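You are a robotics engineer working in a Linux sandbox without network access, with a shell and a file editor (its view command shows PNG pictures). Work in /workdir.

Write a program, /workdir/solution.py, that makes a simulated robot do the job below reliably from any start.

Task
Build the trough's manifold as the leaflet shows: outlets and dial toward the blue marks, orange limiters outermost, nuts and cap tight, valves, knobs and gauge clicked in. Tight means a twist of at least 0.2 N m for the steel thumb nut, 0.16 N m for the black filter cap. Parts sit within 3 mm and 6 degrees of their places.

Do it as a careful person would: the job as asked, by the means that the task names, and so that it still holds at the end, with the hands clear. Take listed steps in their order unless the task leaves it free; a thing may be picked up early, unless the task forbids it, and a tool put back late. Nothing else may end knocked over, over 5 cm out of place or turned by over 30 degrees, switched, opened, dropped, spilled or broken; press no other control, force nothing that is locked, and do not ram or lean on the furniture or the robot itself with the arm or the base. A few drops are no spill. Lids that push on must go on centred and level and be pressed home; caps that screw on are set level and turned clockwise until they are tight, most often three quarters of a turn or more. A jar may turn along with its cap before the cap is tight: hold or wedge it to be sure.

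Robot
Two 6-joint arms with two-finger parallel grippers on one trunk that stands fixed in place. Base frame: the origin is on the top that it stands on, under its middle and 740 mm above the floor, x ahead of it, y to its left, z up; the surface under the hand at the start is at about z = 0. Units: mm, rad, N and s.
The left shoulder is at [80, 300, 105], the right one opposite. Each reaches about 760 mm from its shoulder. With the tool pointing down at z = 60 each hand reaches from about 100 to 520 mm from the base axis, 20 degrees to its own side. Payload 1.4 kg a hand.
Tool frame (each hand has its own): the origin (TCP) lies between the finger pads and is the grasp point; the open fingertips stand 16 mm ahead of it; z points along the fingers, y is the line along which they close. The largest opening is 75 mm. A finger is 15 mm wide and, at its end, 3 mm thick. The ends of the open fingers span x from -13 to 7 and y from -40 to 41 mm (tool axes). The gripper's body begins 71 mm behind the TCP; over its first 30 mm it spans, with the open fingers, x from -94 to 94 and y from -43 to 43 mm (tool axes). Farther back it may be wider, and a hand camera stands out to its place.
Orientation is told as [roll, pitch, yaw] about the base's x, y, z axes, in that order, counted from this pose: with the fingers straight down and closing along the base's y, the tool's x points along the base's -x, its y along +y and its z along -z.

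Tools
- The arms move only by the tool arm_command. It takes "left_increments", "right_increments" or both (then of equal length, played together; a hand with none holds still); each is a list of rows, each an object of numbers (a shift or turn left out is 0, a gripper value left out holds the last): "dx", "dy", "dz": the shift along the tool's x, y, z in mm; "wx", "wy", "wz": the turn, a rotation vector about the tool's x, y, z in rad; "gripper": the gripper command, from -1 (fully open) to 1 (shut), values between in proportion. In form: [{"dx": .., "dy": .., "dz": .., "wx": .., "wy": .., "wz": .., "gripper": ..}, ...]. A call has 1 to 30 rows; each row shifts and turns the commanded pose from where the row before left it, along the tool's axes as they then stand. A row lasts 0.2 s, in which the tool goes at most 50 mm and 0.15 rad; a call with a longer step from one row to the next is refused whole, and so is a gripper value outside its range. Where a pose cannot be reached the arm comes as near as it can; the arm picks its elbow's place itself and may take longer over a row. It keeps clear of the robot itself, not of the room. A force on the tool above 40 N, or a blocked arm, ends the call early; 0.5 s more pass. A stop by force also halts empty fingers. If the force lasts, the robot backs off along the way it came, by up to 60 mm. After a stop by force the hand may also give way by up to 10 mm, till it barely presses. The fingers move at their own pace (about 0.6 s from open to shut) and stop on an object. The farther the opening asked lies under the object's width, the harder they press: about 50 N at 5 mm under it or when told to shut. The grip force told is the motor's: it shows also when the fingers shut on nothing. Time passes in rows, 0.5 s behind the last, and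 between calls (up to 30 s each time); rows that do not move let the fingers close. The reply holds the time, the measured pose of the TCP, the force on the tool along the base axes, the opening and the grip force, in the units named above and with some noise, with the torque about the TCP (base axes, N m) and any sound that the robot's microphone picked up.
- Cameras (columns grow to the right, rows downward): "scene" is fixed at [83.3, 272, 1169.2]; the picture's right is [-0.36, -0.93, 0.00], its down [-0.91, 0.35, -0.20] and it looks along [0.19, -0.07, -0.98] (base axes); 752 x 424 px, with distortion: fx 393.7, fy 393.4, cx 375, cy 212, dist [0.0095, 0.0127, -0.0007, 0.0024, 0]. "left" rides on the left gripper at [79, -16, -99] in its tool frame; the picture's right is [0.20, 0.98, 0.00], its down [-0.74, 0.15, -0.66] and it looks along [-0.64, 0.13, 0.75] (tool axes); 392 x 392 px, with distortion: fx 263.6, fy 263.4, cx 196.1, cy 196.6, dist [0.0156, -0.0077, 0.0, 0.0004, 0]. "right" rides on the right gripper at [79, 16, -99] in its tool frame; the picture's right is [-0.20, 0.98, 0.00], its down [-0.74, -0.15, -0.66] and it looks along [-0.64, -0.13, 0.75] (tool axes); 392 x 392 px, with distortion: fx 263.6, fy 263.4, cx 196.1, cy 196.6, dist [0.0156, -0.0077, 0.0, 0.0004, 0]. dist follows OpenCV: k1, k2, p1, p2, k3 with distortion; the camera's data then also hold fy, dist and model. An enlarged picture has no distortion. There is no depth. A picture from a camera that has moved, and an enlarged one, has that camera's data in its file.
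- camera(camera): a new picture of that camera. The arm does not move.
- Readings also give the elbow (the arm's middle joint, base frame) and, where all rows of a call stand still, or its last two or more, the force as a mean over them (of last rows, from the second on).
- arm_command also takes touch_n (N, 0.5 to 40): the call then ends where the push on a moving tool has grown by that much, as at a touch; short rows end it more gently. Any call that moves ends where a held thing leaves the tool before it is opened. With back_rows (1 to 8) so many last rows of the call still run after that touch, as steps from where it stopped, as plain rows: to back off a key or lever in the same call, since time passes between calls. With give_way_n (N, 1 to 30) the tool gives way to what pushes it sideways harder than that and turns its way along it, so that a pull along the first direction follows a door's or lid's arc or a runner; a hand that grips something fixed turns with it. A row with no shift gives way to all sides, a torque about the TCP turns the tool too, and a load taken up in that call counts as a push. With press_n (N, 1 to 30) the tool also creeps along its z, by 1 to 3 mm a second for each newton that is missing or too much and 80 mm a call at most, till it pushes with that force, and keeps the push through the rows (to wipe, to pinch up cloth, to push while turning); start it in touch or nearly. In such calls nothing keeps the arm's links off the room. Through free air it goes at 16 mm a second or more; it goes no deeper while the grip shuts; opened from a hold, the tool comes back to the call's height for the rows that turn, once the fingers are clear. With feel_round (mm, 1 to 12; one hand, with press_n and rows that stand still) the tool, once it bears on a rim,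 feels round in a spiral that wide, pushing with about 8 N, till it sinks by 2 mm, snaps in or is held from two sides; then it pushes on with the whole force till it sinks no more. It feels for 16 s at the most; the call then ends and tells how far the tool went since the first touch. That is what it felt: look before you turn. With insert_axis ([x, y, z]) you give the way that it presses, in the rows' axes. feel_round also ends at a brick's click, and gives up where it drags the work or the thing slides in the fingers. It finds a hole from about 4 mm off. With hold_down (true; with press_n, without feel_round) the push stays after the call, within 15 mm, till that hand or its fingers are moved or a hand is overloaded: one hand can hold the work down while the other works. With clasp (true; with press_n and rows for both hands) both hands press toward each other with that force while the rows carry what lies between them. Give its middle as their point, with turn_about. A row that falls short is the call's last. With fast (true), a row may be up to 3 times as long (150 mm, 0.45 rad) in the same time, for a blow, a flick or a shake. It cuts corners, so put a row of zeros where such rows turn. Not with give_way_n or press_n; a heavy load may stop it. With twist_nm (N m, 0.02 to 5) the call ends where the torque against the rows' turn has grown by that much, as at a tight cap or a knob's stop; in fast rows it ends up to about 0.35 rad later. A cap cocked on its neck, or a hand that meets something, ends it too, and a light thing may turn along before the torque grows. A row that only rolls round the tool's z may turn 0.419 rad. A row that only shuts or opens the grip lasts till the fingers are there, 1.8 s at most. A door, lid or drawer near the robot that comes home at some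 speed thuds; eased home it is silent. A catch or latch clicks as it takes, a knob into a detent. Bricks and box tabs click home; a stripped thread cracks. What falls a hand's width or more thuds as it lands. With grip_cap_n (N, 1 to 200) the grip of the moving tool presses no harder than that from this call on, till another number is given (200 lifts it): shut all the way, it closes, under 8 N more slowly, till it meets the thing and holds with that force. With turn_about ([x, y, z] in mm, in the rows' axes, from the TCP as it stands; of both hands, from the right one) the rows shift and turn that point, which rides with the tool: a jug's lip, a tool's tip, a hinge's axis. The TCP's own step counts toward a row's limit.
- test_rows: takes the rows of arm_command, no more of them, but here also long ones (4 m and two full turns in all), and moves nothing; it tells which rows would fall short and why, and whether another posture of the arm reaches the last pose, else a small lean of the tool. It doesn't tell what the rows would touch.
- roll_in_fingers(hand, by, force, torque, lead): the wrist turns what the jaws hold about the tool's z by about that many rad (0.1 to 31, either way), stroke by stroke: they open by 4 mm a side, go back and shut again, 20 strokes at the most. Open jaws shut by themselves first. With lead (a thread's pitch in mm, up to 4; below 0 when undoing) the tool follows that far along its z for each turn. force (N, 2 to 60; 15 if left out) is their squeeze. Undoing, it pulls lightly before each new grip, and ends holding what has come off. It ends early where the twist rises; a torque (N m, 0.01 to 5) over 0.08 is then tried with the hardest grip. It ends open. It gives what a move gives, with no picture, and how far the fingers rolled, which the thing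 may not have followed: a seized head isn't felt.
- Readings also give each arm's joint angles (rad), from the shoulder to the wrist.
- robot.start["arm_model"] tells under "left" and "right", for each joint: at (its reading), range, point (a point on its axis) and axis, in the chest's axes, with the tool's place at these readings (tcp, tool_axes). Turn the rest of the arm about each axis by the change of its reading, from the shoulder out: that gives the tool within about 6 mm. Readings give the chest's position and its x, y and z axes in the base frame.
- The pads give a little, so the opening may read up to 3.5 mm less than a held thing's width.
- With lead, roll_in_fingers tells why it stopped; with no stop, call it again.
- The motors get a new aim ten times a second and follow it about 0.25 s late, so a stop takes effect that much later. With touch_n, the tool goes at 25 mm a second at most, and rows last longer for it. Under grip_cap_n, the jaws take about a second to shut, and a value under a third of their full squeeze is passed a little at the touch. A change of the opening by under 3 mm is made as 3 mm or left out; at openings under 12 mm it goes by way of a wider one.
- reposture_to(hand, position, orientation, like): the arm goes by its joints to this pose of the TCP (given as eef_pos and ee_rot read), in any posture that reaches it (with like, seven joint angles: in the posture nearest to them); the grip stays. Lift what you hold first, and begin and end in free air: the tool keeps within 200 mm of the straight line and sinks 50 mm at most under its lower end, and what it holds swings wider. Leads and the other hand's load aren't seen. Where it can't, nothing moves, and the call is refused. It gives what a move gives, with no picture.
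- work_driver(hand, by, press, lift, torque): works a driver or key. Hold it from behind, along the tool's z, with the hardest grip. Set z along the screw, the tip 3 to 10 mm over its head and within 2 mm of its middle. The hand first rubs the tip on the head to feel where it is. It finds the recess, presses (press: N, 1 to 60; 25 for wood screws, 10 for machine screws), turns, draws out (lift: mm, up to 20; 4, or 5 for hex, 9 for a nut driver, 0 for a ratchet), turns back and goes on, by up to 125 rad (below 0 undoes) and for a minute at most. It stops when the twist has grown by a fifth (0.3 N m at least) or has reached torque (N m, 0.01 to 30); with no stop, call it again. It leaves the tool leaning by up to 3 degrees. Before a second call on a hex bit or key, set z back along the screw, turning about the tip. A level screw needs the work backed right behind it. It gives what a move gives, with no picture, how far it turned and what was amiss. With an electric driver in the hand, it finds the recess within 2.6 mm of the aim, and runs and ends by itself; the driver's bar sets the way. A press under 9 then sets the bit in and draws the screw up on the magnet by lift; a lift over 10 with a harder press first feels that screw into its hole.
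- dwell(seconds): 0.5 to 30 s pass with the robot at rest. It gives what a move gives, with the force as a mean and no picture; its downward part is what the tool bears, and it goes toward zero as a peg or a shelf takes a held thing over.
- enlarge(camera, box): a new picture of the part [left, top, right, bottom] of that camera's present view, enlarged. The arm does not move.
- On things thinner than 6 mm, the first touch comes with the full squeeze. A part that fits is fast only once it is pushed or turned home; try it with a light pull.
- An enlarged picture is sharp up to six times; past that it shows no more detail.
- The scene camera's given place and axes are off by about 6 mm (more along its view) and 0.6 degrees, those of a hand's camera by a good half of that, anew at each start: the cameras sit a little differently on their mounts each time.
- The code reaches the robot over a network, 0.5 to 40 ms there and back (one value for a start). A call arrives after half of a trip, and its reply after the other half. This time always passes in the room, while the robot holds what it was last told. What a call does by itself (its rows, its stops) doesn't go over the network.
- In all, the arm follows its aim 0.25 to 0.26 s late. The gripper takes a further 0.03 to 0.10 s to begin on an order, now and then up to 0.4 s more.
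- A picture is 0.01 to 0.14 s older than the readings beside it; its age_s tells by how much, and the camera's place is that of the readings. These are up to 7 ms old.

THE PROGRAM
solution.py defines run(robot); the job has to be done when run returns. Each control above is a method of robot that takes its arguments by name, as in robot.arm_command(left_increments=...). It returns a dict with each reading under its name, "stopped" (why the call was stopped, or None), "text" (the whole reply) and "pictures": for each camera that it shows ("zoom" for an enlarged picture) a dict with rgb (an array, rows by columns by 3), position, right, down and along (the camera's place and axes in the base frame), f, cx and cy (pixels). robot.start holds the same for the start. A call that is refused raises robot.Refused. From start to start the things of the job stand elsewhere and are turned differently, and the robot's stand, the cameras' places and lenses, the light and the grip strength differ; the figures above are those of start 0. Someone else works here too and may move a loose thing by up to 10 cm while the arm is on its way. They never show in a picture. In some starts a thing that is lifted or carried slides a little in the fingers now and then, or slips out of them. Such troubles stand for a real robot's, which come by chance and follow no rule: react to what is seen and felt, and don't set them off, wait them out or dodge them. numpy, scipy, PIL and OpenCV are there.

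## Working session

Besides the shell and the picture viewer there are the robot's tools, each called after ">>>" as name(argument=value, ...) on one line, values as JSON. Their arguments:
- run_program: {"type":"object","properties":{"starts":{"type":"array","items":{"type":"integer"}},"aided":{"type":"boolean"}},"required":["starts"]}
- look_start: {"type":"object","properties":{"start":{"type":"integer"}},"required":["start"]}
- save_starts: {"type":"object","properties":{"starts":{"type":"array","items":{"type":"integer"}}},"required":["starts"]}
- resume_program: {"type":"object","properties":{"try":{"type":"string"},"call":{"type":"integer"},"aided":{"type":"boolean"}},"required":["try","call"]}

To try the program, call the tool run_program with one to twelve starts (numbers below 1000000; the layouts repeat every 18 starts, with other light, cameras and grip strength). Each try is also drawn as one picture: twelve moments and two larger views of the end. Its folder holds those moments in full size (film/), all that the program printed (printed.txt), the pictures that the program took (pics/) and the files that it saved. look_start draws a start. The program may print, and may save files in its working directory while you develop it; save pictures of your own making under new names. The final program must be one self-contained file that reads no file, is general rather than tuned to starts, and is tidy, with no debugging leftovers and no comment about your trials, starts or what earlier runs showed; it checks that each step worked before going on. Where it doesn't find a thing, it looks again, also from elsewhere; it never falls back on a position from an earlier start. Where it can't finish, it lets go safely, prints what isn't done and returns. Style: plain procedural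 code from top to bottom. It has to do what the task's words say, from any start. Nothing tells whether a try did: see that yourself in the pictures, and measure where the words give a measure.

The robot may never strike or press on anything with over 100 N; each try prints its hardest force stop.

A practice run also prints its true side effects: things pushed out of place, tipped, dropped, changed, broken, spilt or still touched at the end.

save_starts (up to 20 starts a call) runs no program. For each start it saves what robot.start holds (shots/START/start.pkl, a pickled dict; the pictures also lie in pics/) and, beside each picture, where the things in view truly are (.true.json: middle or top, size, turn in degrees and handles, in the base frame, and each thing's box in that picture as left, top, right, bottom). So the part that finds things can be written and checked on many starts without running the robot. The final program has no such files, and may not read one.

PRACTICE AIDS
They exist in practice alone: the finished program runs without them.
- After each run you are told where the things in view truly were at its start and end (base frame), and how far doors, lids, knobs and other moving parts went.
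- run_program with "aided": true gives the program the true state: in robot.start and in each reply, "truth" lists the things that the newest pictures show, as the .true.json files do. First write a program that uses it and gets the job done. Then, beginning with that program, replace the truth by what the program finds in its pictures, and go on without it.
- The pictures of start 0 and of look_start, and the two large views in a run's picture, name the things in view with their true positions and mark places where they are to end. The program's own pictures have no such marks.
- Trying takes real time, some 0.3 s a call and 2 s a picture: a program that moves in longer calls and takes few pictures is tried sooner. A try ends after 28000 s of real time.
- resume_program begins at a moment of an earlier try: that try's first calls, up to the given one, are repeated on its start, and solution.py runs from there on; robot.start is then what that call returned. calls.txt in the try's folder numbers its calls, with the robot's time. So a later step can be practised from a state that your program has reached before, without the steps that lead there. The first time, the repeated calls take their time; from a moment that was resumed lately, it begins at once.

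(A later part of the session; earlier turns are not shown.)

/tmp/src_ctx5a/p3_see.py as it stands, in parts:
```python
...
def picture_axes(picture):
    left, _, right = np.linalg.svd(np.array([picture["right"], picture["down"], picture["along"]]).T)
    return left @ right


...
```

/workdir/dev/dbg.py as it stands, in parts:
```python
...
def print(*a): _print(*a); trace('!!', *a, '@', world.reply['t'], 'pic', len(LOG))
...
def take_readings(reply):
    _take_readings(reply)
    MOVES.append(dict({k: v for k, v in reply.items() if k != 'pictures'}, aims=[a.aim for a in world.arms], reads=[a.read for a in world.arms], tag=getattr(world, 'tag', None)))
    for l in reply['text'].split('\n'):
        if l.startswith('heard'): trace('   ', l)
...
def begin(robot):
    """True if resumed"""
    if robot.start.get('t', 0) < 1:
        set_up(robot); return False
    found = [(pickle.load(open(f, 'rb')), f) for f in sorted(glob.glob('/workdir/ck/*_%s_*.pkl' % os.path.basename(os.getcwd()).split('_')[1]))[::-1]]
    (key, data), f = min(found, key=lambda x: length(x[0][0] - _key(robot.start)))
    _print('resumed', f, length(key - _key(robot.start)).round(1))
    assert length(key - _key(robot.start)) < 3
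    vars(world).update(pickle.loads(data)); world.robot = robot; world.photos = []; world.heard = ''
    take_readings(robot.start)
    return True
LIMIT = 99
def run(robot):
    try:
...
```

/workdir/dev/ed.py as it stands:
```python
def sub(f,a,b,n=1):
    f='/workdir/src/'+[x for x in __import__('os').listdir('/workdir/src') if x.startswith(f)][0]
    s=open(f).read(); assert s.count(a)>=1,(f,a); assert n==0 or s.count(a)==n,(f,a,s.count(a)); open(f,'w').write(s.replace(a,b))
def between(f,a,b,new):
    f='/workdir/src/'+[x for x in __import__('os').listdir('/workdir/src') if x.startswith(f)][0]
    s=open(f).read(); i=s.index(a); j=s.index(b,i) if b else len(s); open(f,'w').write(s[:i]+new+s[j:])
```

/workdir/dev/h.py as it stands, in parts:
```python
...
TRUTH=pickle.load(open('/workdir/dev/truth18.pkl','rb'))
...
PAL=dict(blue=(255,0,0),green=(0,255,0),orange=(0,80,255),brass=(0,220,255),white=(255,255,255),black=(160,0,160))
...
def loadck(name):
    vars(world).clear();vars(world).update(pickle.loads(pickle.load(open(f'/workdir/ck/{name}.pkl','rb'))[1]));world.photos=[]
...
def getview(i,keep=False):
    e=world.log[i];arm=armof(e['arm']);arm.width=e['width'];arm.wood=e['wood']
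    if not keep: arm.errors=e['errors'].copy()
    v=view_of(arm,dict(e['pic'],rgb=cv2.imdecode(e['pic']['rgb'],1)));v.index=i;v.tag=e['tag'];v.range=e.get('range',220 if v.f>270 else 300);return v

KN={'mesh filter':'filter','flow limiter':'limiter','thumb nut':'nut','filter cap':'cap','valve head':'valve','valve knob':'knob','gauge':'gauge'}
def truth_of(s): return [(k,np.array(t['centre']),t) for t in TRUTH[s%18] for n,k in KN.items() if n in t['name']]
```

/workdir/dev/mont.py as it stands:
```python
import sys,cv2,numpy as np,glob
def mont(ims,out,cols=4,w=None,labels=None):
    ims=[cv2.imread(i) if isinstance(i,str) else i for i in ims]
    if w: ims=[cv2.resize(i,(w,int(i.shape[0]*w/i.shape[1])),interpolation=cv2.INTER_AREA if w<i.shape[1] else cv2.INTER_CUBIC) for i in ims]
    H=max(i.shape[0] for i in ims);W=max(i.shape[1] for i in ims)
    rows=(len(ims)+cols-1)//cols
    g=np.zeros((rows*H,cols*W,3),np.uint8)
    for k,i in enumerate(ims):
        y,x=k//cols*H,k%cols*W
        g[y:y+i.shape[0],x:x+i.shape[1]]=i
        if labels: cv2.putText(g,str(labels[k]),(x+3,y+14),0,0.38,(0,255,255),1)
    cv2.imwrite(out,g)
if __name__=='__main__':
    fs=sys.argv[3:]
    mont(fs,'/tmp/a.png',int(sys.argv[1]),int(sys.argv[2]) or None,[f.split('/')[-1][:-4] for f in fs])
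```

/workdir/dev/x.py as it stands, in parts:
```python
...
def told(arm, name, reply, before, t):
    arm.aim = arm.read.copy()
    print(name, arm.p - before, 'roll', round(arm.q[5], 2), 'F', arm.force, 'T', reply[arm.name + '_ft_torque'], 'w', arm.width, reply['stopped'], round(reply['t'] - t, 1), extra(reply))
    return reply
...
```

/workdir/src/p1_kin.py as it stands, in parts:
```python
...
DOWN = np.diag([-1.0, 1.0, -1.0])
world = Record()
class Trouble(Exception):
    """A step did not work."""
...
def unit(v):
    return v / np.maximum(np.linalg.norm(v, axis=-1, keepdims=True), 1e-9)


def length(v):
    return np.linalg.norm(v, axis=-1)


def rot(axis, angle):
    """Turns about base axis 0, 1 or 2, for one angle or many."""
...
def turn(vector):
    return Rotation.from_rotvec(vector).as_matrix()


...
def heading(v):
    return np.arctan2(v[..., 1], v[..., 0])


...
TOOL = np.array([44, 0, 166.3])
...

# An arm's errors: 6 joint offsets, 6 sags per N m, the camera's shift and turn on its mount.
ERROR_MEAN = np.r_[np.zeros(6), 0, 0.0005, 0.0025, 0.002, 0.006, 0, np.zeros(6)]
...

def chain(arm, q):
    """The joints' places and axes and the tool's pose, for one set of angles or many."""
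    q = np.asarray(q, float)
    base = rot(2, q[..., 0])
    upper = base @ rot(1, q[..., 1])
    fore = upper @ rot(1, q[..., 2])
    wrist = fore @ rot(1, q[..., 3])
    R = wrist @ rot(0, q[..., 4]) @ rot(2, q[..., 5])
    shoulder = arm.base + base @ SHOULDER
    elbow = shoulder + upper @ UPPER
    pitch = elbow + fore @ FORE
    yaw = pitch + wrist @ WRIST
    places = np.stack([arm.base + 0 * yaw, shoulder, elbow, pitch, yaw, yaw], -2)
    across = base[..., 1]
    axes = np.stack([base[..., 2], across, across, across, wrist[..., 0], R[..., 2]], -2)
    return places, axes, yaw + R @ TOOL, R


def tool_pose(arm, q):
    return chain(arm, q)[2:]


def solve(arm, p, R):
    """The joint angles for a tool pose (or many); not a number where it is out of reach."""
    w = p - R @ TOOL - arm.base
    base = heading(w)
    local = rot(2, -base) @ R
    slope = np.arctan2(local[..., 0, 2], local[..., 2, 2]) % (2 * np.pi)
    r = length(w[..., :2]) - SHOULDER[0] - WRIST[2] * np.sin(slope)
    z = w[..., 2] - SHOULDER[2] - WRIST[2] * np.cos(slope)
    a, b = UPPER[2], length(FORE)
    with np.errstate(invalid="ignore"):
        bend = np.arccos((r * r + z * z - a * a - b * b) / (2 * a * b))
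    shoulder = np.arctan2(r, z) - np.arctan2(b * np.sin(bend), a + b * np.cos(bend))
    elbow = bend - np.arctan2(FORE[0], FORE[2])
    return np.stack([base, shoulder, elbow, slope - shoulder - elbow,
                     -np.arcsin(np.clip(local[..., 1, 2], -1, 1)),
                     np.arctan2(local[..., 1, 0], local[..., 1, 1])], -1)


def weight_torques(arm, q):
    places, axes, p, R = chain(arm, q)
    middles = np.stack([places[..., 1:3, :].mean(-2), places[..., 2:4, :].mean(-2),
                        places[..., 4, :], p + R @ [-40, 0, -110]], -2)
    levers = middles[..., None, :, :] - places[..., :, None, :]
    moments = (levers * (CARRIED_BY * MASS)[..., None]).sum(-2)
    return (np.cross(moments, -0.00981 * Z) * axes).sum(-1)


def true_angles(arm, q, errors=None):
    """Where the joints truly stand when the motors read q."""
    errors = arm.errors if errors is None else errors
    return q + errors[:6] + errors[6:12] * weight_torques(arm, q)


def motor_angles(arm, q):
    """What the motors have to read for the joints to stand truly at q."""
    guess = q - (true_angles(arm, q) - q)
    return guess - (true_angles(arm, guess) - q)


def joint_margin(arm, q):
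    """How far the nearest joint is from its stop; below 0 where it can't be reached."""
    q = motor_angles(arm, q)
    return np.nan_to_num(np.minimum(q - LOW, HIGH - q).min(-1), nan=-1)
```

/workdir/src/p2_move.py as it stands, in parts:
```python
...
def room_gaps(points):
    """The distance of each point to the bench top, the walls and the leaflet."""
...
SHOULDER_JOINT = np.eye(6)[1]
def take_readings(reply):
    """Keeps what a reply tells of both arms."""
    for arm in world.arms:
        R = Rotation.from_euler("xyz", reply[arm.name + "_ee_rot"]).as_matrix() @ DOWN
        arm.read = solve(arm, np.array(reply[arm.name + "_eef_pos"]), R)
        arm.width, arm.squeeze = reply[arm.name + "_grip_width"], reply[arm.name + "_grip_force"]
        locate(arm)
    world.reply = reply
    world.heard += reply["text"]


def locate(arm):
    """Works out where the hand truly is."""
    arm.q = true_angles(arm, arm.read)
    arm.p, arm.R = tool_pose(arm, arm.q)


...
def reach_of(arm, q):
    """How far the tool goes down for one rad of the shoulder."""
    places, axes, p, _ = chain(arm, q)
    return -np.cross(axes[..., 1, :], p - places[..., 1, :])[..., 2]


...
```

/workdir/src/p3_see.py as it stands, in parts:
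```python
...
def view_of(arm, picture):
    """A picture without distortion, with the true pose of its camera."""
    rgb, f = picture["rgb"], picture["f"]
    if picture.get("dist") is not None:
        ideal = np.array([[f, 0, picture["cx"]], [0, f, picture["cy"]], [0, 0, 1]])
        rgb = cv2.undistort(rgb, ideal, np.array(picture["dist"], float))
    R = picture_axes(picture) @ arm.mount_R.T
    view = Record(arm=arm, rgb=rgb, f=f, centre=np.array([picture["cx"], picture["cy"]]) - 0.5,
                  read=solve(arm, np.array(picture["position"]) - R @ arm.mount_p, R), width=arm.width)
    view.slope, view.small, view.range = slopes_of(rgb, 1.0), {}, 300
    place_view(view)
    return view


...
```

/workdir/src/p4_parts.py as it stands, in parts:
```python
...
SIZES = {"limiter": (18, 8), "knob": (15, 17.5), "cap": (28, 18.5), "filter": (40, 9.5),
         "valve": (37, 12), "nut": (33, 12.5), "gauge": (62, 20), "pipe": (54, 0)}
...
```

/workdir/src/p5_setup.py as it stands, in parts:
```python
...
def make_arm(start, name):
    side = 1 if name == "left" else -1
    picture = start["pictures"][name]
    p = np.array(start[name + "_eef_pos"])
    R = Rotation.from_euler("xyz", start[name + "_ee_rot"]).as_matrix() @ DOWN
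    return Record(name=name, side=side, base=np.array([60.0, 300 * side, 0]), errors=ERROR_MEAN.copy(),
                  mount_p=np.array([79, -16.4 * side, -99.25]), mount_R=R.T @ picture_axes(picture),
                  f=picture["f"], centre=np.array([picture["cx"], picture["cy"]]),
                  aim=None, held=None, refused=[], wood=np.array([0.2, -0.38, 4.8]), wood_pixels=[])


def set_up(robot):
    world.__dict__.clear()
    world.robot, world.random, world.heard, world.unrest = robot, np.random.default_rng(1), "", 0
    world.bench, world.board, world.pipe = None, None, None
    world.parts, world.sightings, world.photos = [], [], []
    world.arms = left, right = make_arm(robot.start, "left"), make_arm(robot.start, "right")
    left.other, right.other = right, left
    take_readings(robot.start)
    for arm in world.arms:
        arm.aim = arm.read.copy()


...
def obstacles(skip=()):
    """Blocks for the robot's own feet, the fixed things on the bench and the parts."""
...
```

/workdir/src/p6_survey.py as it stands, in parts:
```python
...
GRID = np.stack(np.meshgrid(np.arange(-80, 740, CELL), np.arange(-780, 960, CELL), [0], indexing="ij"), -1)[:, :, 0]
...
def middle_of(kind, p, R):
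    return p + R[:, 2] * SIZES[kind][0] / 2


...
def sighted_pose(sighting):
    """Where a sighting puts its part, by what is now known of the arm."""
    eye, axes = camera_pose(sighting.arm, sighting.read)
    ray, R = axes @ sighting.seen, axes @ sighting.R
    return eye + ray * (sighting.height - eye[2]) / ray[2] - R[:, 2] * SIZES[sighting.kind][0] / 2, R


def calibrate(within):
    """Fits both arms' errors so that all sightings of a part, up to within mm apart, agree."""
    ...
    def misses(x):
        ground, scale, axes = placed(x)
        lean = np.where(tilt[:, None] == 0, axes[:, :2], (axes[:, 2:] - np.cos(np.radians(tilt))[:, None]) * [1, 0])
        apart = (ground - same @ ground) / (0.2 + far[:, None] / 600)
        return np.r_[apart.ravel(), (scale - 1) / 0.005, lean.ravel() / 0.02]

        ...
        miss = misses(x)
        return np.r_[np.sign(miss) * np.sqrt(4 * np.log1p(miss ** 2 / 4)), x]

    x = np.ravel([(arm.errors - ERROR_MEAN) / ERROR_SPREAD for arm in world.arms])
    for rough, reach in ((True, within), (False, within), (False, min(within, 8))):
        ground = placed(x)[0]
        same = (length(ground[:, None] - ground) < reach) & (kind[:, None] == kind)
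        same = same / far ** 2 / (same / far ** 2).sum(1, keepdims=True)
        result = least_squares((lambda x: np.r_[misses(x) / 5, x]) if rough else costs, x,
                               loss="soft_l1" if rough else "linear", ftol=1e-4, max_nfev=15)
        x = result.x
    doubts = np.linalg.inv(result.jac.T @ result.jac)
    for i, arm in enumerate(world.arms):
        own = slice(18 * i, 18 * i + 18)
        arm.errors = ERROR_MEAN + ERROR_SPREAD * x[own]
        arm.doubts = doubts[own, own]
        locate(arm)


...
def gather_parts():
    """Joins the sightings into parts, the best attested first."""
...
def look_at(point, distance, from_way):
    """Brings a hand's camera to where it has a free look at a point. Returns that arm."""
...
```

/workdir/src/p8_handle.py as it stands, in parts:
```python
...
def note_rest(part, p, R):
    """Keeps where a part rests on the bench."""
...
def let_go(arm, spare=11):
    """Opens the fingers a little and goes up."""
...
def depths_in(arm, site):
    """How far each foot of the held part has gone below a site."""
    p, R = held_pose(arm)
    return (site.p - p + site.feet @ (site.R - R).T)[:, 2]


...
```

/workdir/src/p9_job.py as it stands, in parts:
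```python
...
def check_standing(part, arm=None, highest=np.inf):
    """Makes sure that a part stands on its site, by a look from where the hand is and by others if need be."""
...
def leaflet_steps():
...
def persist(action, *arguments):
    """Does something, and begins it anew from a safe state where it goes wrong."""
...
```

```bash
cd /workdir; cp -r src /tmp/src_ctx6a; grep -n "doubts" src/*.py dev/h.py dev/dbg.py; cat > /tmp/e.py <<'E'
import sys; sys.path.insert(0,'dev')
from ed import *
between('p1',"# An arm's errors:","def chain",'''# An arm's errors: 6 joint offsets, 6 sags per N m, the camera's shift and turn on its mount,
# the tilt of its foot, and how far its tool begins from where it is read.
ERROR_MEAN = np.r_[0, 0.004, -0.002, 0, 0, 0, 0, 0.0009, 0.0018, 0.005, 0.008, 0, np.zeros(6), 0, -0.017, 0, 0, 0]
ERROR_SPREAD = np.r_[0.011, 0.006, 0.008, 0.042, 0.035, 0.045, 1e-6, 0.0003, 0.001, 0.003, 0.004, 0.003,
                     3.5, 3.5, 3.5, 0.004, 0.004, 0.004, 0.003, 0.006, 1, 1, 1]


''')
sub('p1',"    base = rot(2, q[..., 0])\n","    base = arm.tilt @ rot(2, q[..., 0])\n")
sub('p1',"""    w = p - R @ TOOL - arm.base
    base = heading(w)
    local = rot(2, -base) @ R
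""","""    w = (p - R @ TOOL - arm.base) @ arm.tilt
    base = heading(w)
    local = rot(2, -base) @ arm.tilt.T @ R
""")
sub('p1',"    places, axes, p, R = chain(arm, q)\n    middles = np.stack([places[..., 1:3","    places, axes, p, R = chain(arm.told, q)\n    middles = np.stack([places[..., 1:3")
sub('p1','''def motor_angles(arm, q):''','''def footing(arm, errors):
    """Where the foot of an arm with these errors truly stands, and how it is tilted."""
    tilted = Record(base=arm.told.base, tilt=turn([*errors[18:20], 0]))
    astray = tool_pose(tilted, true_angles(arm, arm.first, errors))[0] - tool_pose(arm.told, arm.first)[0]
    return Record(base=tilted.base - astray + errors[20:], tilt=tilted.tilt)


def set_errors(arm, errors):
    arm.errors = errors
    vars(arm).update(vars(footing(arm, errors)))


def motor_angles(arm, q):''')
sub('p2','arm.read = solve(arm, np.array','arm.read = solve(arm.told, np.array')
sub('p3','''    errors = arm.errors if errors is None else errors
    p, R = tool_pose(arm, true_angles(arm, q, errors))
''','''    foot, errors = (arm, arm.errors) if errors is None else (footing(arm, errors), errors)
    p, R = tool_pose(foot, true_angles(arm, q, errors))
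''')
sub('p3','read=solve(arm, np.array','read=solve(arm.told, np.array')
between('p5','    return Record(name=name, side=side','def set_up','''    told = Record(base=np.array([60.0, 300 * side, 0]), tilt=np.eye(3))
    arm = Record(name=name, side=side, told=told, first=solve(told, p, R),
                 mount_p=np.array([79, -16.4 * side, -99.25]), mount_R=R.T @ picture_axes(picture),
                 f=picture["f"], centre=np.array([picture["cx"], picture["cy"]]),
                 aim=solve(told, p, R), held=None, refused=[], wood=np.array([0.2, -0.38, 4.8]), wood_pixels=[])
    set_errors(arm, ERROR_MEAN)
    return arm


''')
sub('p5','''    take_readings(robot.start)
    for arm in world.arms:
        arm.aim = arm.read.copy()
''','''    take_readings(robot.start)
''')
between('p6','    doubts = np.linalg.inv','\n\n# ---','''    for arm, own in zip(world.arms, x.reshape(2, -1)):
        set_errors(arm, ERROR_MEAN + ERROR_SPREAD * own)
        locate(arm)
''')
sub('p6','''        result = least_squares((lambda x: np.r_[misses(x) / 5, x]) if rough else costs, x,
                               loss="soft_l1" if rough else "linear", ftol=1e-4, max_nfev=15)
        x = result.x
''','''        x = least_squares((lambda x: np.r_[misses(x) / 5, x]) if rough else costs, x,
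                          loss="soft_l1" if rough else "linear", ftol=1e-4, max_nfev=15).x
''')
s=open('dev/h.py').read()
s=s.replace("if not keep: arm.errors=e['errors'].copy()","if not keep and len(e['errors'])==23: set_errors(arm,e['errors'].copy())")
s+='''
def upgrade():
    for arm in world.arms:
        if not hasattr(arm,'told'):
            arm.told=Record(base=arm.base.copy(),tilt=np.eye(3)); arm.first=solve(arm.told,arm.base+[338,-6*arm.side,119],DOWN)
            set_errors(arm,ERROR_MEAN); locate(arm)
'''
open('dev/h.py','w').write(s)
E
python /tmp/e.py; cat > /tmp/c5.py <<'E'
import sys; sys.path.insert(0,'dev')
from h import *
import h
h.trace=lambda *a:None
for s in (1,2,3,4,6,8,9,12,13,14,15,16):
    loadck(f'032_start{s}_00end'); T=truth_of(s); upgrade()
    allS=world.sightings; t0=time.time()
    # as the survey would: grow the set of sightings
    for n in list(range(4,len(allS),8))+[len(allS)]:
        world.sightings=allS[:n]; calibrate(22)
    out=[]
    for arm in world.arms:
        e=[]
        for g in allS:
            if g.arm is arm and g.landmark:
                m=middle_of(g.kind,*sighted_pose(g))
                c=[t for k,t,_ in T if k==g.kind and length((t-m)[:2])<25]
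                if c: e.append((m-c[0])[:2])
        e=np.array(e); out.append(f'{arm.name} n {len(e)} mean {e.mean(0).round(1)} med {np.median(length(e)):.1f} p90 {np.percentile(length(e),90):.1f} base {(arm.base-arm.told.base).round()}')
    print(s,' | '.join(out),round(time.time()-t0))
E
python /tmp/c5.py
```

```text
src/p6_survey.py:230:    doubts = np.linalg.inv(result.jac.T @ result.jac)
src/p6_survey.py:234:        arm.doubts = doubts[own, own]
1 left n 30 mean [-0.9  0.4] med 2.4 p90 5.4 base [ 3. -9.  1.] | right n 30 mean [ 0.2 -1.4] med 2.1 p90 2.9 base [ 4.  0. -1.] 6
2 left n 23 mean [1.  0.5] med 1.4 p90 2.6 base [ 9.  3. -2.] | right n 56 mean [0.4 0.2] med 1.1 p90 1.8 base [16. -1.  0.] 8
3 left n 31 mean [0.9 0.2] med 2.2 p90 3.3 base [-4.  4. -4.] | right n 48 mean [ 1.2 -0.1] med 1.8 p90 2.8 base [15.  2. -3.] 8
4 left n 49 mean [ 0.7 -0.8] med 1.4 p90 2.6 base [ 6.  2. -5.] | right n 59 mean [ 0.5 -0.7] med 1.2 p90 2.5 base [-13.   0.   2.] 9
6 left n 33 mean [-0.  -0.9] med 1.1 p90 2.4 base [24.  1. -5.] | right n 34 mean [-0.1 -1. ] med 1.3 p90 3.0 base [ 8. -3. -3.] 5
8 left n 40 mean [ 1.5 -1.3] med 2.5 p90 3.8 base [ 1. -1.  1.] | right n 41 mean [ 1.3 -1.3] med 2.2 p90 3.3 base [ 3.  3. -2.] 7
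9 left n 34 mean [-0.4  0. ] med 1.6 p90 2.1 base [ 7.  3. -1.] | right n 57 mean [-0.8  0.1] med 1.2 p90 2.2 base [-7. -0. -1.] 8
12 left n 61 mean [1.1 0.1] med 1.5 p90 2.4 base [20.  1. -5.] | right n 65 mean [1.3 0.2] med 1.8 p90 2.6 base [-10.  -4.  -0.] 11
13 left n 31 mean [1.5 0.1] med 2.1 p90 3.2 base [ 5.  1. -3.] | right n 47 mean [ 1.1 -0.2] med 1.6 p90 2.2 base [-6. -1.  3.] 6
14 left n 29 mean [ 1.  -0.2] med 1.6 p90 2.1 base [ 5. -0.  0.] | right n 40 mean [ 0.4 -0.8] med 1.3 p90 2.3 base [ 9. -0. -1.] 6
15 left n 52 mean [0.9 1.7] med 2.3 p90 3.4 base [ 4.  2. -3.] | right n 67 mean [1.1 1.4] med 2.2 p90 3.3 base [22.  2. -4.] 10
16 left n 26 mean [-0.8 -0.7] med 1.7 p90 2.3 base [10.  2. -2.] | right n 39 mean [-1.  -1.1] med 1.7 p90 2.9 base [-7.  2.  1.] 5
```

```bash
cd /workdir; cat /tmp/plan.py; python - <<'E'
import sys; sys.path.insert(0,'dev')
from h import *
for s in range(18): print(s,len(truth_of(s)),[t['name'] for t in TRUTH[s] if not any(n in t['name'] for n in KN)])
print(TRUTH[0])
E
```

```text
exec(open('/workdir/dev/h.py').read())
def desc(m):
    R=m.start[1]@m.grip.R;R2=m.goal[1]@m.grip.R
    return f"{m.arm.name[0]}{m.merit:.1f}/{np.degrees(np.arccos(-R[2,2])):.0f}>{np.degrees(np.arccos(-R2[2,2])):.0f}"
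def do(part,goals,out):
    t0=time.time();txt=part.kind[:3]+':'
    for k in range(3):
        m=direct_move(part,goals)
        if not m or m.merit<1.6:
            r=relay_move(part,goals,2.0)
            if r and (not m or r.merit>m.merit+0.3):
                txt+=desc(r)+'+';note_rest(part,*r.goal);continue
        break
    if m: txt+=desc(m);part.p,part.R=m.goal
    else: txt+='NONE'+str(part.p.round());part.p,part.R=goals.p[0],goals.R[0]
    part.placed=True;out.append(txt+(f'[{time.time()-t0:.0f}s]' if time.time()-t0>2 else ''))
def nxt(kind,colour=None): return [p for p in world.parts if p.kind==kind and not p.placed and colour in(None,p.colour)][0]
for s in map(int,sys.argv[1:]):
    vars(world).update(pickle.load(open(f'/tmp/w{s}.pkl','rb')));out=[];B=world.board
    do(world.pipe,only(B.p,B.R),out)
    for y in LUG_Y: do(nxt('nut'),spun(on_board(0,y,10),B.R),out)
    do(nxt('filter'),spun(on_board(0,FILTER_Y,30),B.R),out);do(nxt('cap'),spun(on_board(0,FILTER_Y,43),B.R),out)
    for y,c in zip(OUTLET_Y,'orange green green orange'.split()): p=nxt('limiter',c);do(p,spun(on_board(0,y,47.5),B.R),out);p.p=on_board(0,y,26)
    for y in OUTLET_Y: do(nxt('valve'),spun(on_board(0,y,46),B.R),out)
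    for y in OUTLET_Y: do(nxt('knob'),spun(on_board(0,y,72),B.R),out)
    hs=[spun(on_board(x,y+h,HOLDER_TOP-9-BOARD_TOP),B.R) for (x,y),_,holes in HOLDERS for h in holes]
    g=nxt('gauge');do(g,Record(**{k:np.concatenate([getattr(h,k) for h in hs]) for k in('p','R','cost')}),out)
    do(g,only(on_board(0,GAUGE_Y,45),B.R@rot(2,np.pi)),out)
    print(s,' '.join(out))
0 15 ['brass manifold pipe']
1 15 ['brass manifold pipe']
2 15 ['brass manifold pipe']
3 15 ['brass manifold pipe']
4 15 ['brass manifold pipe']
5 15 ['brass manifold pipe']
6 15 ['brass manifold pipe']
7 15 ['brass manifold pipe']
8 15 ['brass manifold pipe']
9 15 ['brass manifold pipe']
10 12 ['brass manifold pipe', 'white dryer cover', 'manifold board', 'air nozzle']
11 14 ['brass manifold pipe', 'air nozzle']
12 15 ['brass manifold pipe']
13 15 ['brass manifold pipe']
14 13 ['brass manifold pipe', 'white dryer cover', 'manifold board']
15 15 ['brass manifold pipe']
16 15 ['brass manifold pipe']
17 15 ['brass manifold pipe']
[{'name': 'brass manifold pipe', 'centre': [487.0, 276.0, 27.0], 'size': [372.0, 67.0, 54.0], 'yaw': -89.0, 'tilt': 0, 'foot_top_z': [0.0, 54.0], 'box': [274, 144, 386, 193]}, {'name': 'mesh filter', 'centre': [218.0, 644.0, 20.0], 'size': [19.0, 19.0, 40.0], 'yaw': 132.0, 'tilt': 0, 'foot_top_z': [0.0, 40.0], 'box': [234, 292, 245, 300]}, {'name': 'orange flow limiter', 'centre': [511.0, 34.0, 9.0], 'size': [16.0, 16.0, 18.0], 'yaw': 4.0, 'tilt': 0, 'foot_top_z': [0.0, 18.0], 'box': [398, 131, 403, 138]}, {'name': 'green flow limiter', 'centre': [199.0, 125.0, 9.0], 'size': [16.0, 16.0, 18.0], 'yaw': 92.0, 'tilt': 0, 'foot_top_z': [0.0, 18.0], 'box': [409, 235, 415, 241]}, {'name': 'green flow limiter', 'centre': [152.0, -199.0, 9.0], 'size': [16.0, 16.0, 18.0], 'yaw': -82.0, 'tilt':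 0, 'foot_top_z': [0.0, 18.0], 'box': [516, 211, 522, 217]}, {'name': 'orange flow limiter', 'centre': [233.0, -52.0, 9.0], 'size': [16.0, 16.0, 18.0], 'yaw': 38.0, 'tilt': 0, 'foot_top_z': [0.0, 18.0], 'box': [459, 203, 465, 210]}, {'name': 'steel thumb nut', 'centre': [320.0, 562.0, 11.0], 'size': [25.0, 25.0, 33.0], 'yaw': 80.0, 'tilt': 77, 'foot_top_z': [-5.0, 27.0], 'box': [251, 247, 265, 256]}, {'name': 'steel thumb nut', 'centre': [222.0, 587.0, 11.0], 'size': [25.0, 25.0, 33.0], 'yaw': 164.0, 'tilt': 77, 'foot_top_z': [-5.0, 27.0], 'box': [254, 281, 264, 294]}, {'name': 'black filter cap', 'centre': [311.0, 714.0, 14.0], 'size': [37.0, 37.0, 28.0], 'yaw': 152.0, 'tilt': 0, 'foot_top_z': [0.0, 28.0], 'box': [199, 268, 216, 280]}, {'name': 'white valve head', 'centre': [409.0, 210.0, 12.0], 'size': [24.0, 24.0, 37.0], 'yaw': -177.0, 'tilt': 90, 'foot_top_z': [0.0, 24.0], 'box': [356, 177, 365, 189]}, {'name': 'blue valve knob', 'centre': [250.0, -158.0, 8.0], 'size': [35.0, 35.0, 15.0], 'yaw': -70.0, 'tilt': 0, 'foot_top_z': [0.0, 15.0], 'box': [486, 183, 499, 195]}, {'name': 'white valve head', 'centre': [162.0, -280.0, 12.0], 'size': [24.0, 24.0, 37.0], 'yaw': -141.0, 'tilt': 90, 'foot_top_z': [0.0, 24.0], 'box': [537, 197, 550, 206]}, {'name': 'blue valve knob', 'centre': [596.0, -27.0, 8.0], 'size': [35.0, 35.0, 15.0], 'yaw': -4.0, 'tilt': 0, 'foot_top_z': [0.0, 15.0], 'box': [403, 98, 415, 110]}, {'name': 'white valve head', 'centre': [211.0, 183.0, 12.0], 'size': [24.0, 24.0, 37.0], 'yaw': -10.0, 'tilt': 90, 'foot_top_z': [0.0, 24.0], 'box': [387, 235, 396, 247]}, {'name': 'blue valve knob', 'centre': [563.0, -135.0, 8.0], 'size': [35.0, 35.0, 15.0], 'yaw': -134.0, 'tilt': 0, 'foot_top_z': [0.0, 15.0], 'box': [439, 97, 450, 109]}, {'name': 'white valve head',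 'centre': [285.0, -9.0, 12.0], 'size': [24.0, 24.0, 37.0], 'yaw': 51.0, 'tilt': 90, 'foot_top_z': [0.0, 24.0], 'box': [436, 190, 448, 199]}]
```

```bash
cd /workdir; cat > dev/dry.py <<'E'
"""dry run of the whole job on a survey state with perfect senses"""
exec(open('/workdir/dev/h.py').read())
OUT=[]
def trace(*a):
    if a[0] in SIZES: OUT.append(f'{a[0][:3]}:{a[1][0]}{a[2]}/{a[6]}>{a[7]}')
    if a[0]=='screw': OUT.append(f'sc{a[2][0]}{a[3]}')
    if a[0]=='gauge': OUT.append(f'g{a[1][0]}{a[4]}')
_print=print
def print(*a): OUT.append('!!'+' '.join(map(str,a)))
MINGAP=[]
def send(arm,aims,stride=45,opening=None):
    arm.aim=np.array(aims[-1]); arm.read=arm.aim.copy(); locate(arm)
    if opening is not None: arm.width=opening
def rest(s): pass
def set_opening(arm,o,squeeze=200): arm.width=o;arm.squeeze=0
def shut_on(arm,part,width): arm.width=width;arm.squeeze=30
def seen_at(arm,kind,p,R,*a,**k): return Record(p=p,R=R,share=1,colour=1,count=99)
def measure_held(arm): pass
def measure_site(arm,site,cover): site.doubt=1; return True
def poise(arm,p,R,h,w):
    q=solve(arm,p,R)
    if joint_margin(arm,q)<-0.01: raise Trouble('poise out of reach')
    send(arm,[motor_angles(arm,q-SHOULDER_JOINT*h/reach_of(arm,q))])
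def lower_in(arm,site,depth):
    send(arm,[motor_angles(arm,solve(arm,arm.p+(depths_in(arm,site).mean()-depth)*Z,arm.R))]); return depth
def sink(arm,h,tries=3):
    send(arm,[motor_angles(arm,arm.q+SHOULDER_JOINT*(arm.p[2]-h)/reach_of(arm,arm.q))])
def turn_stroke(*a): return 2
def press_home(arm,part): let_go(arm); check_standing(part,arm)
def find_dial(g): look_at(g.p + 42 * Z, 170, unit(0.8 * Z - g.R[:, 0] * np.sign(g.R[0, 0] + 1e-9)))
def find_shape(view,form,poses,*a,**k): return Record(p=poses[0][0],R=poses[0][1],share=1,colour=1,count=99)
def close_up(*a): return None
_lay=lay_down
def lay_down(arm,p,R):
    part=arm.held.part; _lay(arm,p,R); note_rest(part,p,R); OUT.append('+')
def search(part):
    note_rest(part,*part.was); return True
_lose=lose
def lose(part,last):
    if part.p is not None: part.was=part.p,part.R
    _lose(part,last)
def prepare(name):
    loadck(name)
    if not hasattr(world.arms[0],'told'):
        upgrade(); old=[p for p in world.parts if p.kind!='pipe']; allS=world.sightings
        for n in list(range(4,len(allS),16))+[len(allS)]:
            world.sightings=allS[:n]; calibrate(22)
        gather_parts(); A=[];B=[]
        for o in old:
            n=min([p for p in world.parts if p.kind==o.kind],key=lambda p:length(p.p-o.p)); A.append(o.p[:2]);B.append(n.p[:2])
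        A,B=np.array(A),np.array(B)
        x=least_squares(lambda x:(A@rot(2,x[2])[:2,:2].T+x[:2]-B).ravel(),np.zeros(3),loss='soft_l1').x
        for t in (world.board,world.bench,world.pipe): t.p=rot(2,x[2])@t.p+[*x[:2],0]; t.R=rot(2,x[2])@t.R
        world.parts.append(world.pipe)
if __name__=='__main__':
  for name in sys.argv[1:]:
    prepare(name); OUT.clear(); t0=time.time()
    for step in leaflet_steps():
        try: persist(do_step,step)
        except Trouble:
            OUT.append('FAILED '+step.kind); break
    _print(name,round(time.time()-t0),' '.join(OUT),flush=True)
E
(python dev/dry.py 032_start{1,2,3,4,6,8}_00end > /tmp/d1.txt 2>&1 &  python dev/dry.py 032_start{9,12,13,14,15,16}_00end > /tmp/d2.txt 2>&1; wait); cat /tmp/d1.txt /tmp/d2.txt
```

```text
032_start1_00end 3 pip:l3.0/0>0 nut:l3.0/17>60 scl27 !!Setback: the nut does not sit in its place scl27 !!Setback: the nut does not sit in its place scl27 !!Setback: the nut does not sit in its place scl27 !!Setback: the nut does not sit in its place scl27 !!Setback: the nut does not sit in its place scl27 !!Setback: the nut does not sit in its place scl27 !!Setback: the nut does not sit in its place scl27 !!Setback: the nut does not sit in its place scl27 !!Setback: the nut does not sit in its place scl27 !!Setback: the nut does not sit in its place FAILED nut
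032_start2_00end 8 pip:l3.0/0>0 nut:l2.9/38>38 + nut:l3.0/17>60 scl25 !!Setback: the nut does not sit in its place scl25 !!Setback: the nut does not sit in its place scl25 !!Setback: the nut does not sit in its place scl25 !!Setback: the nut does not sit in its place scl25 !!Setback: the nut does not sit in its place scl25 !!Setback: the nut does not sit in its place scl25 !!Setback: the nut does not sit in its place scl25 !!Setback: the nut does not sit in its place scl25 !!Setback: the nut does not sit in its place scl25 !!Setback: the nut does not sit in its place FAILED nut
032_start3_00end 4 pip:l2.6/0>0 nut:l3.0/42>35 scl23 !!Setback: the nut does not sit in its place scl23 !!Setback: the nut does not sit in its place scl23 !!Setback: the nut does not sit in its place scl23 !!Setback: the nut does not sit in its place scl23 !!Setback: the nut does not sit in its place scl23 !!Setback: the nut does not sit in its place scl23 !!Setback: the nut does not sit in its place scl23 !!Setback: the nut does not sit in its place scl23 !!Setback: the nut does not sit in its place scl23 !!Setback: the nut does not sit in its place FAILED nut
032_start4_00end 3 pip:l3.0/0>0 nut:l2.2/12>65 scl25 !!Setback: the nut does not sit in its place scl25 !!Setback: the nut does not sit in its place scl25 !!Setback: the nut does not sit in its place scl25 !!Setback: the nut does not sit in its place scl25 !!Setback: the nut does not sit in its place scl25 !!Setback: the nut does not sit in its place scl25 !!Setback: the nut does not sit in its place scl25 !!Setback: the nut does not sit in its place scl25 !!Setback: the nut does not sit in its place scl25 !!Setback: the nut does not sit in its place FAILED nut
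032_start6_00end 3 pip:l2.4/0>0 nut:l3.0/27>50 scl19 !!Setback: the nut does not sit in its place scl19 !!Setback: the nut does not sit in its place scl19 !!Setback: the nut does not sit in its place scl19 !!Setback: the nut does not sit in its place scl19 !!Setback: the nut does not sit in its place scl19 !!Setback: the nut does not sit in its place scl19 !!Setback: the nut does not sit in its place scl19 !!Setback: the nut does not sit in its place scl19 !!Setback: the nut does not sit in its place scl19 !!Setback: the nut does not sit in its place FAILED nut
032_start8_00end 3 pip:l2.5/0>0 nut:l3.0/23>55 scl22 !!Setback: the nut does not sit in its place scl22 !!Setback: the nut does not sit in its place scl22 !!Setback: the nut does not sit in its place scl22 !!Setback: the nut does not sit in its place scl22 !!Setback: the nut does not sit in its place scl22 !!Setback: the nut does not sit in its place scl22 !!Setback: the nut does not sit in its place scl22 !!Setback: the nut does not sit in its place scl22 !!Setback: the nut does not sit in its place scl22 !!Setback: the nut does not sit in its place FAILED nut
032_start9_00end 3 pip:l2.5/0>0 nut:l2.1/25>65 scl22 !!Setback: the nut does not sit in its place scl22 !!Setback: the nut does not sit in its place scl22 !!Setback: the nut does not sit in its place scl22 !!Setback: the nut does not sit in its place scl22 !!Setback: the nut does not sit in its place scl22 !!Setback: the nut does not sit in its place scl22 !!Setback: the nut does not sit in its place scl22 !!Setback: the nut does not sit in its place scl22 !!Setback: the nut does not sit in its place scl22 !!Setback: the nut does not sit in its place FAILED nut
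032_start12_00end 3 pip:l3.0/0>0 nut:l3.0/42>35 scl24 !!Setback: the nut does not sit in its place scl24 !!Setback: the nut does not sit in its place scl24 !!Setback: the nut does not sit in its place scl24 !!Setback: the nut does not sit in its place scl24 !!Setback: the nut does not sit in its place scl24 !!Setback: the nut does not sit in its place scl24 !!Setback: the nut does not sit in its place scl24 !!Setback: the nut does not sit in its place scl24 !!Setback: the nut does not sit in its place scl24 !!Setback: the nut does not sit in its place FAILED nut
032_start13_00end 4 pip:l3.0/0>0 nut:l2.1/12>65 scl25 !!Setback: the nut does not sit in its place scl25 !!Setback: the nut does not sit in its place scl25 !!Setback: the nut does not sit in its place scl25 !!Setback: the nut does not sit in its place scl25 !!Setback: the nut does not sit in its place scl25 !!Setback: the nut does not sit in its place scl25 !!Setback: the nut does not sit in its place scl25 !!Setback: the nut does not sit in its place scl25 !!Setback: the nut does not sit in its place scl25 !!Setback: the nut does not sit in its place FAILED nut
032_start14_00end 3 pip:l2.6/0>0 nut:l3.0/37>40 scl27 !!Setback: the nut does not sit in its place scl27 !!Setback: the nut does not sit in its place scl27 !!Setback: the nut does not sit in its place scl27 !!Setback: the nut does not sit in its place scl27 !!Setback: the nut does not sit in its place scl27 !!Setback: the nut does not sit in its place scl27 !!Setback: the nut does not sit in its place scl27 !!Setback: the nut does not sit in its place scl27 !!Setback: the nut does not sit in its place scl27 !!Setback: the nut does not sit in its place FAILED nut
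032_start15_00end 3 pip:l3.0/0>0 nut:l3.0/37>40 scl25 !!Setback: the nut does not sit in its place scl25 !!Setback: the nut does not sit in its place scl25 !!Setback: the nut does not sit in its place scl25 !!Setback: the nut does not sit in its place scl25 !!Setback: the nut does not sit in its place scl25 !!Setback: the nut does not sit in its place scl25 !!Setback: the nut does not sit in its place scl25 !!Setback: the nut does not sit in its place scl25 !!Setback: the nut does not sit in its place scl25 !!Setback: the nut does not sit in its place FAILED nut
032_start16_00end 3 pip:l1.7/24>24 nut:l3.0/22>55 scl17 !!Setback: the nut does not sit in its place scl17 !!Setback: the nut does not sit in its place scl17 !!Setback: the nut does not sit in its place scl17 !!Setback: the nut does not sit in its place scl17 !!Setback: the nut does not sit in its place scl17 !!Setback: the nut does not sit in its place scl17 !!Setback: the nut does not sit in its place scl17 !!Setback: the nut does not sit in its place scl17 !!Setback: the nut does not sit in its place scl17 !!Setback: the nut does not sit in its place FAILED nut
```

```bash
cd /workdir; sed -i 's/^def turn_stroke(\*a): return 2/def turn_stroke(arm,part,p,yaws,lowest): p[2]=lowest; return 2/' dev/dry.py; sed -i "s/^    _print(name,round(time.time()-t0),' '.join(OUT),flush=True)/    _print(name,round(time.time()-t0),' '.join(OUT)[:900],flush=True)/" dev/dry.py
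(python dev/dry.py 032_start{1,2,3,4,6,8}_00end > /tmp/d1.txt 2>&1 &  python dev/dry.py 032_start{9,12,13,14,15,16}_00end > /tmp/d2.txt 2>&1; wait); cat /tmp/d1.txt /tmp/d2.txt
```

```text
Traceback (most recent call last):
  File "/workdir/dev/dry.py", line 59, in <module>
    try: persist(do_step,step)
         ~~~~~~~^^^^^^^^^^^^^^
  File "/workdir/src/p9_job.py", line 340, in persist
    return action(*arguments)
  File "/workdir/src/p9_job.py", line 300, in do_step
    aim_gauge(step.part)
    ~~~~~~~~~^^^^^^^^^^^
  File "/workdir/src/p9_job.py", line 260, in aim_gauge
    trace("gauge", arm.name, round(grip.yaw, 2), grip.width, round(grip.by, 2), round(before, 3), round(dial_miss(gauge), 3))
    ~~~~~^^^^^^^^^^^^^^^^^^^^^^^^^^^^^^^^^^^^^^^^^^^^^^^^^^^^^^^^^^^^^^^^^^^^^^^^^^^^^^^^^^^^^^^^^^^^^^^^^^^^^^^^^^^^^^^^^^^^
  File "/workdir/dev/dry.py", line 5, in trace
    if a[0] in SIZES: OUT.append(f'{a[0][:3]}:{a[1][0]}{a[2]}/{a[6]}>{a[7]}')
                                                                      ~^^^
IndexError: tuple index out of range
Traceback (most recent call last):
  File "/workdir/dev/dry.py", line 59, in <module>
    try: persist(do_step,step)
         ~~~~~~~^^^^^^^^^^^^^^
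  File "/workdir/src/p9_job.py", line 340, in persist
    return action(*arguments)
  File "/workdir/src/p9_job.py", line 300, in do_step
    aim_gauge(step.part)
    ~~~~~~~~~^^^^^^^^^^^
  File "/workdir/src/p9_job.py", line 260, in aim_gauge
    trace("gauge", arm.name, round(grip.yaw, 2), grip.width, round(grip.by, 2), round(before, 3), round(dial_miss(gauge), 3))
    ~~~~~^^^^^^^^^^^^^^^^^^^^^^^^^^^^^^^^^^^^^^^^^^^^^^^^^^^^^^^^^^^^^^^^^^^^^^^^^^^^^^^^^^^^^^^^^^^^^^^^^^^^^^^^^^^^^^^^^^^^
  File "/workdir/dev/dry.py", line 5, in trace
    if a[0] in SIZES: OUT.append(f'{a[0][:3]}:{a[1][0]}{a[2]}/{a[6]}>{a[7]}')
                                                                      ~^^^
IndexError: tuple index out of range
```

```bash
cd /workdir; sed -i 's/    if a\[0\] in SIZES: OUT/    if a[0] in SIZES and len(a)>7: OUT/; s/    if a\[0\]==.gauge.: OUT/    if a[0]=="gauge" and len(a)<8: OUT/' dev/dry.py
(python dev/dry.py 032_start{1,2,3,4,6,8}_00end > /tmp/d1.txt 2>&1 &  python dev/dry.py 032_start{9,12,13,14,15,16}_00end > /tmp/d2.txt 2>&1; wait); cat /tmp/d1.txt /tmp/d2.txt
```

```text
Still running in the background as job /tmp/bash_jobs.1000/8acd8eea0aba (pid 6020).
```

```bash
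cat /tmp/d1.txt /tmp/d2.txt
```

```text
032_start1_00end 15 pip:l3.0/0>0 nut:l3.0/17>60 scl27 nut:l3.0/42>35 scl25 fil:l3.0/0>0 cap:l1.0/30>30 scl31 lim:l2.9/0>0 lim:l2.9/0>0 lim:l2.5/10>10 lim:l3.0/0>0 val:l3.0/45>45 val:r3.0/21>70 val:l2.7/20>70 val:r2.5/13>75 kno:l2.8/0>0 kno:r2.5/0>0 + kno:l3.0/0>0 kno:r3.0/0>0 + kno:l3.0/0>0 kno:r0.8/30>30 gau:l2.8/21>70 gl1.32 gl0.78
032_start9_00end 11 pip:l2.5/0>0 nut:l2.1/25>65 scl22 nut:l2.3/44>43 + nut:l3.0/17>60 scl27 fil:l3.0/0>0 cap:l3.0/0>0 scl31 lim:l3.0/0>0 lim:l1.9/0>0 lim:r2.1/10>10 lim:r2.4/0>0 val:r2.9/26>65 val:r2.9/15>75 val:r2.6/20>70 val:r2.3/45>45 + val:l3.0/25>65 kno:l3.0/0>0 kno:l2.9/0>0 kno:r1.6/20>20 kno:r1.9/10>10 gau:l3.0/41>50 gl-1.57
032_start12_00end 10 pip:l3.0/0>0 nut:l3.0/42>35 scl24 nut:l2.2/24>55 scl27 fil:l3.0/0>0 cap:l2.3/10>10 scl31 lim:l2.9/0>0 lim:l3.0/0>0 lim:r1.8/10>10 lim:r2.2/0>0 val:l3.0/45>45 val:l2.9/20>70 val:r2.0/18>75 !!Setback: no free way for the right arm + val:r1.9/18>75 val:r2.6/5>5 + val:l3.0/45>45 kno:l3.0/0>0 kno:l2.5/0>0 kno:r2.1/10>10 + kno:l3.0/0>0 kno:r2.0/10>10 gau:l2.7/41>50 gl-0.94 gl-1.5
032_start13_00end 39 pip:l3.0/0>0 nut:l2.1/12>65 scl25 nut:l3.0/24>23 + nut:r3.0/42>35 scl25 fil:l2.2/10>10 cap:l3.0/0>0 scl31 lim:l3.0/0>0 lim:l3.0/0>0 lim:r2.7/0>0 + lim:l3.0/0>0 lim:l1.5/30>30 val:r2.8/15>75 val:l2.8/16>75 val:l2.8/40>50 val:r2.3/30>30 + val:l3.0/40>50 kno:l2.0/20>20 kno:r2.5/10>10 + kno:l3.0/0>0 kno:r1.5/20>20 + kno:l3.0/0>0 !!Setback: no knob can be taken to its place !!Setback: no knob can be taken to its place !!Setback: no knob can be taken to its place !!Setback: no knob can be taken to its place !!Setback: no knob can be taken to its place !!Setback: no knob can be taken to its place !!Setback: no knob can be taken to its place !!Setback: no knob can be taken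 to its place !!Setback: no knob can be taken to its place !!Setback: no knob can be taken to its place FAILED knob
032_start14_00end 26 pip:l2.6/0>0 nut:l3.0/37>40 scl27 nut:l3.0/42>35 scl23 fil:l3.0/0>0 cap:l3.0/0>0 scl31 lim:l3.0/0>0 lim:l3.0/0>0 !!Setback: no limiter can be taken to its place !!Setback: no limiter can be taken to its place !!Setback: no limiter can be taken to its place !!Setback: no limiter can be taken to its place !!Setback: no limiter can be taken to its place !!Setback: no limiter can be taken to its place !!Setback: no limiter can be taken to its place !!Setback: no limiter can be taken to its place !!Setback: no limiter can be taken to its place !!Setback: no limiter can be taken to its place FAILED limiter
032_start15_00end 23 pip:l3.0/0>0 nut:l3.0/37>40 scl25 nut:l2.8/12>65 scl25 !!Setback: no filter can be taken to its place !!Setback: no filter can be taken to its place !!Setback: no filter can be taken to its place !!Setback: no filter can be taken to its place !!Setback: no filter can be taken to its place !!Setback: no filter can be taken to its place !!Setback: no filter can be taken to its place !!Setback: no filter can be taken to its place !!Setback: no filter can be taken to its place !!Setback: no filter can be taken to its place FAILED filter
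032_start16_00end 38 pip:l1.7/24>24 nut:l3.0/22>55 scl17 nut:l2.9/12>65 !!Setback: no free way for the left arm + nut:l2.8/12>65 !!Setback: no free way for the left arm + nut:l2.8/12>65 !!Setback: no free way for the left arm + nut:l2.6/12>65 scr18 fil:l3.0/0>0 cap:l3.0/0>0 scl31 lim:r2.9/0>0 lim:r3.0/0>0 lim:r2.9/0>0 lim:r3.0/0>0 val:r3.0/40>50 val:r3.0/14>75 val:r3.0/15>15 + val:l3.0/40>50 val:r2.3/15>15 + val:l3.0/35>55 kno:r2.5/0>0 kno:r2.7/0>0 kno:r2.6/0>0 !!Setback: no knob can be taken to its place !!Setback: no knob can be taken to its place !!Setback: no knob can be taken to its place !!Setback: no knob can be taken to its place !!Setback: no knob can be taken to its place !!Setback: no knob can be taken to its place !!Setback: no knob can be taken to its place !!Setback: no knob can be taken to its place !!Setback: no knob can be taken to its place !!Setback: no knob can be taken to its place FAILE
```

```bash
cd /workdir; kill -- -$(cat /tmp/bash_jobs.1000/8acd8eea0aba/pid); cat >> dev/h.py <<'E'
def topmap(title='',marks=()):
    s=0.55; im=np.full((int(900*s),int(1700*s),3),255,np.uint8)
    P=lambda v:(int((950-v[1])*s),int((750-v[0])*s))
    for b in obstacles():
        c=(170,170,170) if b[5]<20 else (100,100,100)
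        cv2.line(im,P(b[:2]),P(b[2:4]),c,max(int(2*b[4]*s),1)) 
    g=GRID[::2,::2].reshape(-1,3); g=g[room_gaps(g+20*Z)<0]
    for v in g: cv2.circle(im,P(v),1,(200,200,255),-1)
    for p in world.parts:
        if p.p is not None and not p.placed and p.kind!='pipe':
            c=dict(PAL,grey=(0,0,0))[p.colour]; cv2.line(im,P(p.p),P(p.p+p.R[:,2]*SIZES[p.kind][0]),c,int(2*SIZES[p.kind][1]*s)); cv2.putText(im,p.kind[:3],P(p.p+[0,-20,0]),0,0.35,(0,0,200))
    for v in marks: cv2.circle(im,P(v),3,(0,0,255),-1)
    cv2.putText(im,title,(5,15),0,0.5,(0,0,0)); return im
E
cat > /tmp/t1.py <<'E'
import sys; __name__='x'; exec(open('/workdir/dev/dry.py').read())
ims=[]
for s in (2,13,14,15,16,12):
    prepare(f'032_start{s}_00end'); ims.append(topmap(str(s)))
    pickle.dump({k:v for k,v in vars(world).items()},open(f'/tmp/u{s}.pkl','wb'))
    _print(s,world.board.p.round(),[(p.kind[:3],*p.p[:2].round().astype(int).tolist()) for p in world.parts])
mont(ims,'/tmp/a.png',2,None,None)
E
python /tmp/t1.py
```

```text
2 [336. 259.  12.] [('lim', 219, 142), ('kno', 385, -222), ('kno', 245, -124), ('gau', 198, 586), ('val', 490, 19), ('val', 230, 111), ('lim', 325, -128), ('lim', 339, -29), ('cap', 277, 617), ('nut', 186, 267), ('val', 116, 184), ('val', 469, -66), ('fil', 343, 541), ('lim', 578, -83), ('kno', 146, 127), ('kno', 187, -40), ('nut', 567, 521), ('pip', 448, 286)]
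13 [336. 260.  12.] [('val', 195, 202), ('val', 496, 22), ('lim', 327, -43), ('cap', 259, 575), ('lim', 497, -106), ('kno', 56, 77), ('kno', 159, -200), ('gau', 155, 649), ('kno', 574, -125), ('val', 113, -129), ('lim', 525, -16), ('nut', 187, 334), ('lim', 209, 32), ('kno', 638, -58), ('fil', 521, 518), ('val', 539, -224), ('nut', 319, 693), ('pip', 444, 297)]
14 [335. 360.  12.] [('kno', 323, 111), ('kno', 328, -49), ('val', 160, 67), ('val', 78, -61), ('val', 553, -73), ('lim', 209, 263), ('lim', 202, -10), ('kno', 111, 128), ('lim', 456, 144), ('cap', 221, 710), ('fil', 118, 399), ('nut', 86, 603), ('nut', 324, 766), ('val', 385, -97), ('lim', 644, 80), ('kno', 149, 14), ('gau', 308, 865), ('pip', 474, 405)]
15 [337. 262.  12.] [('kno', 575, -4), ('kno', 125, 80), ('lim', 245, 130), ('val', 207, -94), ('lim', 301, 25), ('kno', 172, 252), ('val', 332, -178), ('val', 327, -54), ('val', 374, -214), ('kno', 616, -68), ('lim', 557, -56), ('lim', 206, -185), ('cap', 272, 565), ('nut', 317, 657), ('gau', 92, 531), ('fil', 573, 643), ('nut', 73, 475), ('pip', 463, 321)]
16 [336. -41.  12.] [('kno', 294, -343), ('cap', 526, 279), ('kno', 86, -156), ('gau', 95, 76), ('lim', 279, -545), ('val', 334, -486), ('lim', 236, -364), ('nut', 179, 158), ('nut', 235, 236), ('val', 243, -421), ('val', 529, -384), ('fil', 340, 416), ('kno', 629, -483), ('val', 158, -293), ('kno', 518, -303), ('lim', 180, -513), ('lim', 94, -454), ('pip', 487, -54)]
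12 [287. 209.  12.] [('kno', 277, -174), ('gau', 324, 484), ('lim', 186, -155), ('kno', 183, -32), ('kno', 535, -115), ('val', 168, 127), ('lim', 479, -74), ('val', 444, -75), ('lim', 433, -13), ('kno', 278, -268), ('cap', 543, 508), ('val', 473, -217), ('lim', 179, -218), ('fil', 418, 445), ('val', 10, -150), ('nut', 332, 576), ('nut', 50, 510), ('pip', 408, 218)]
```

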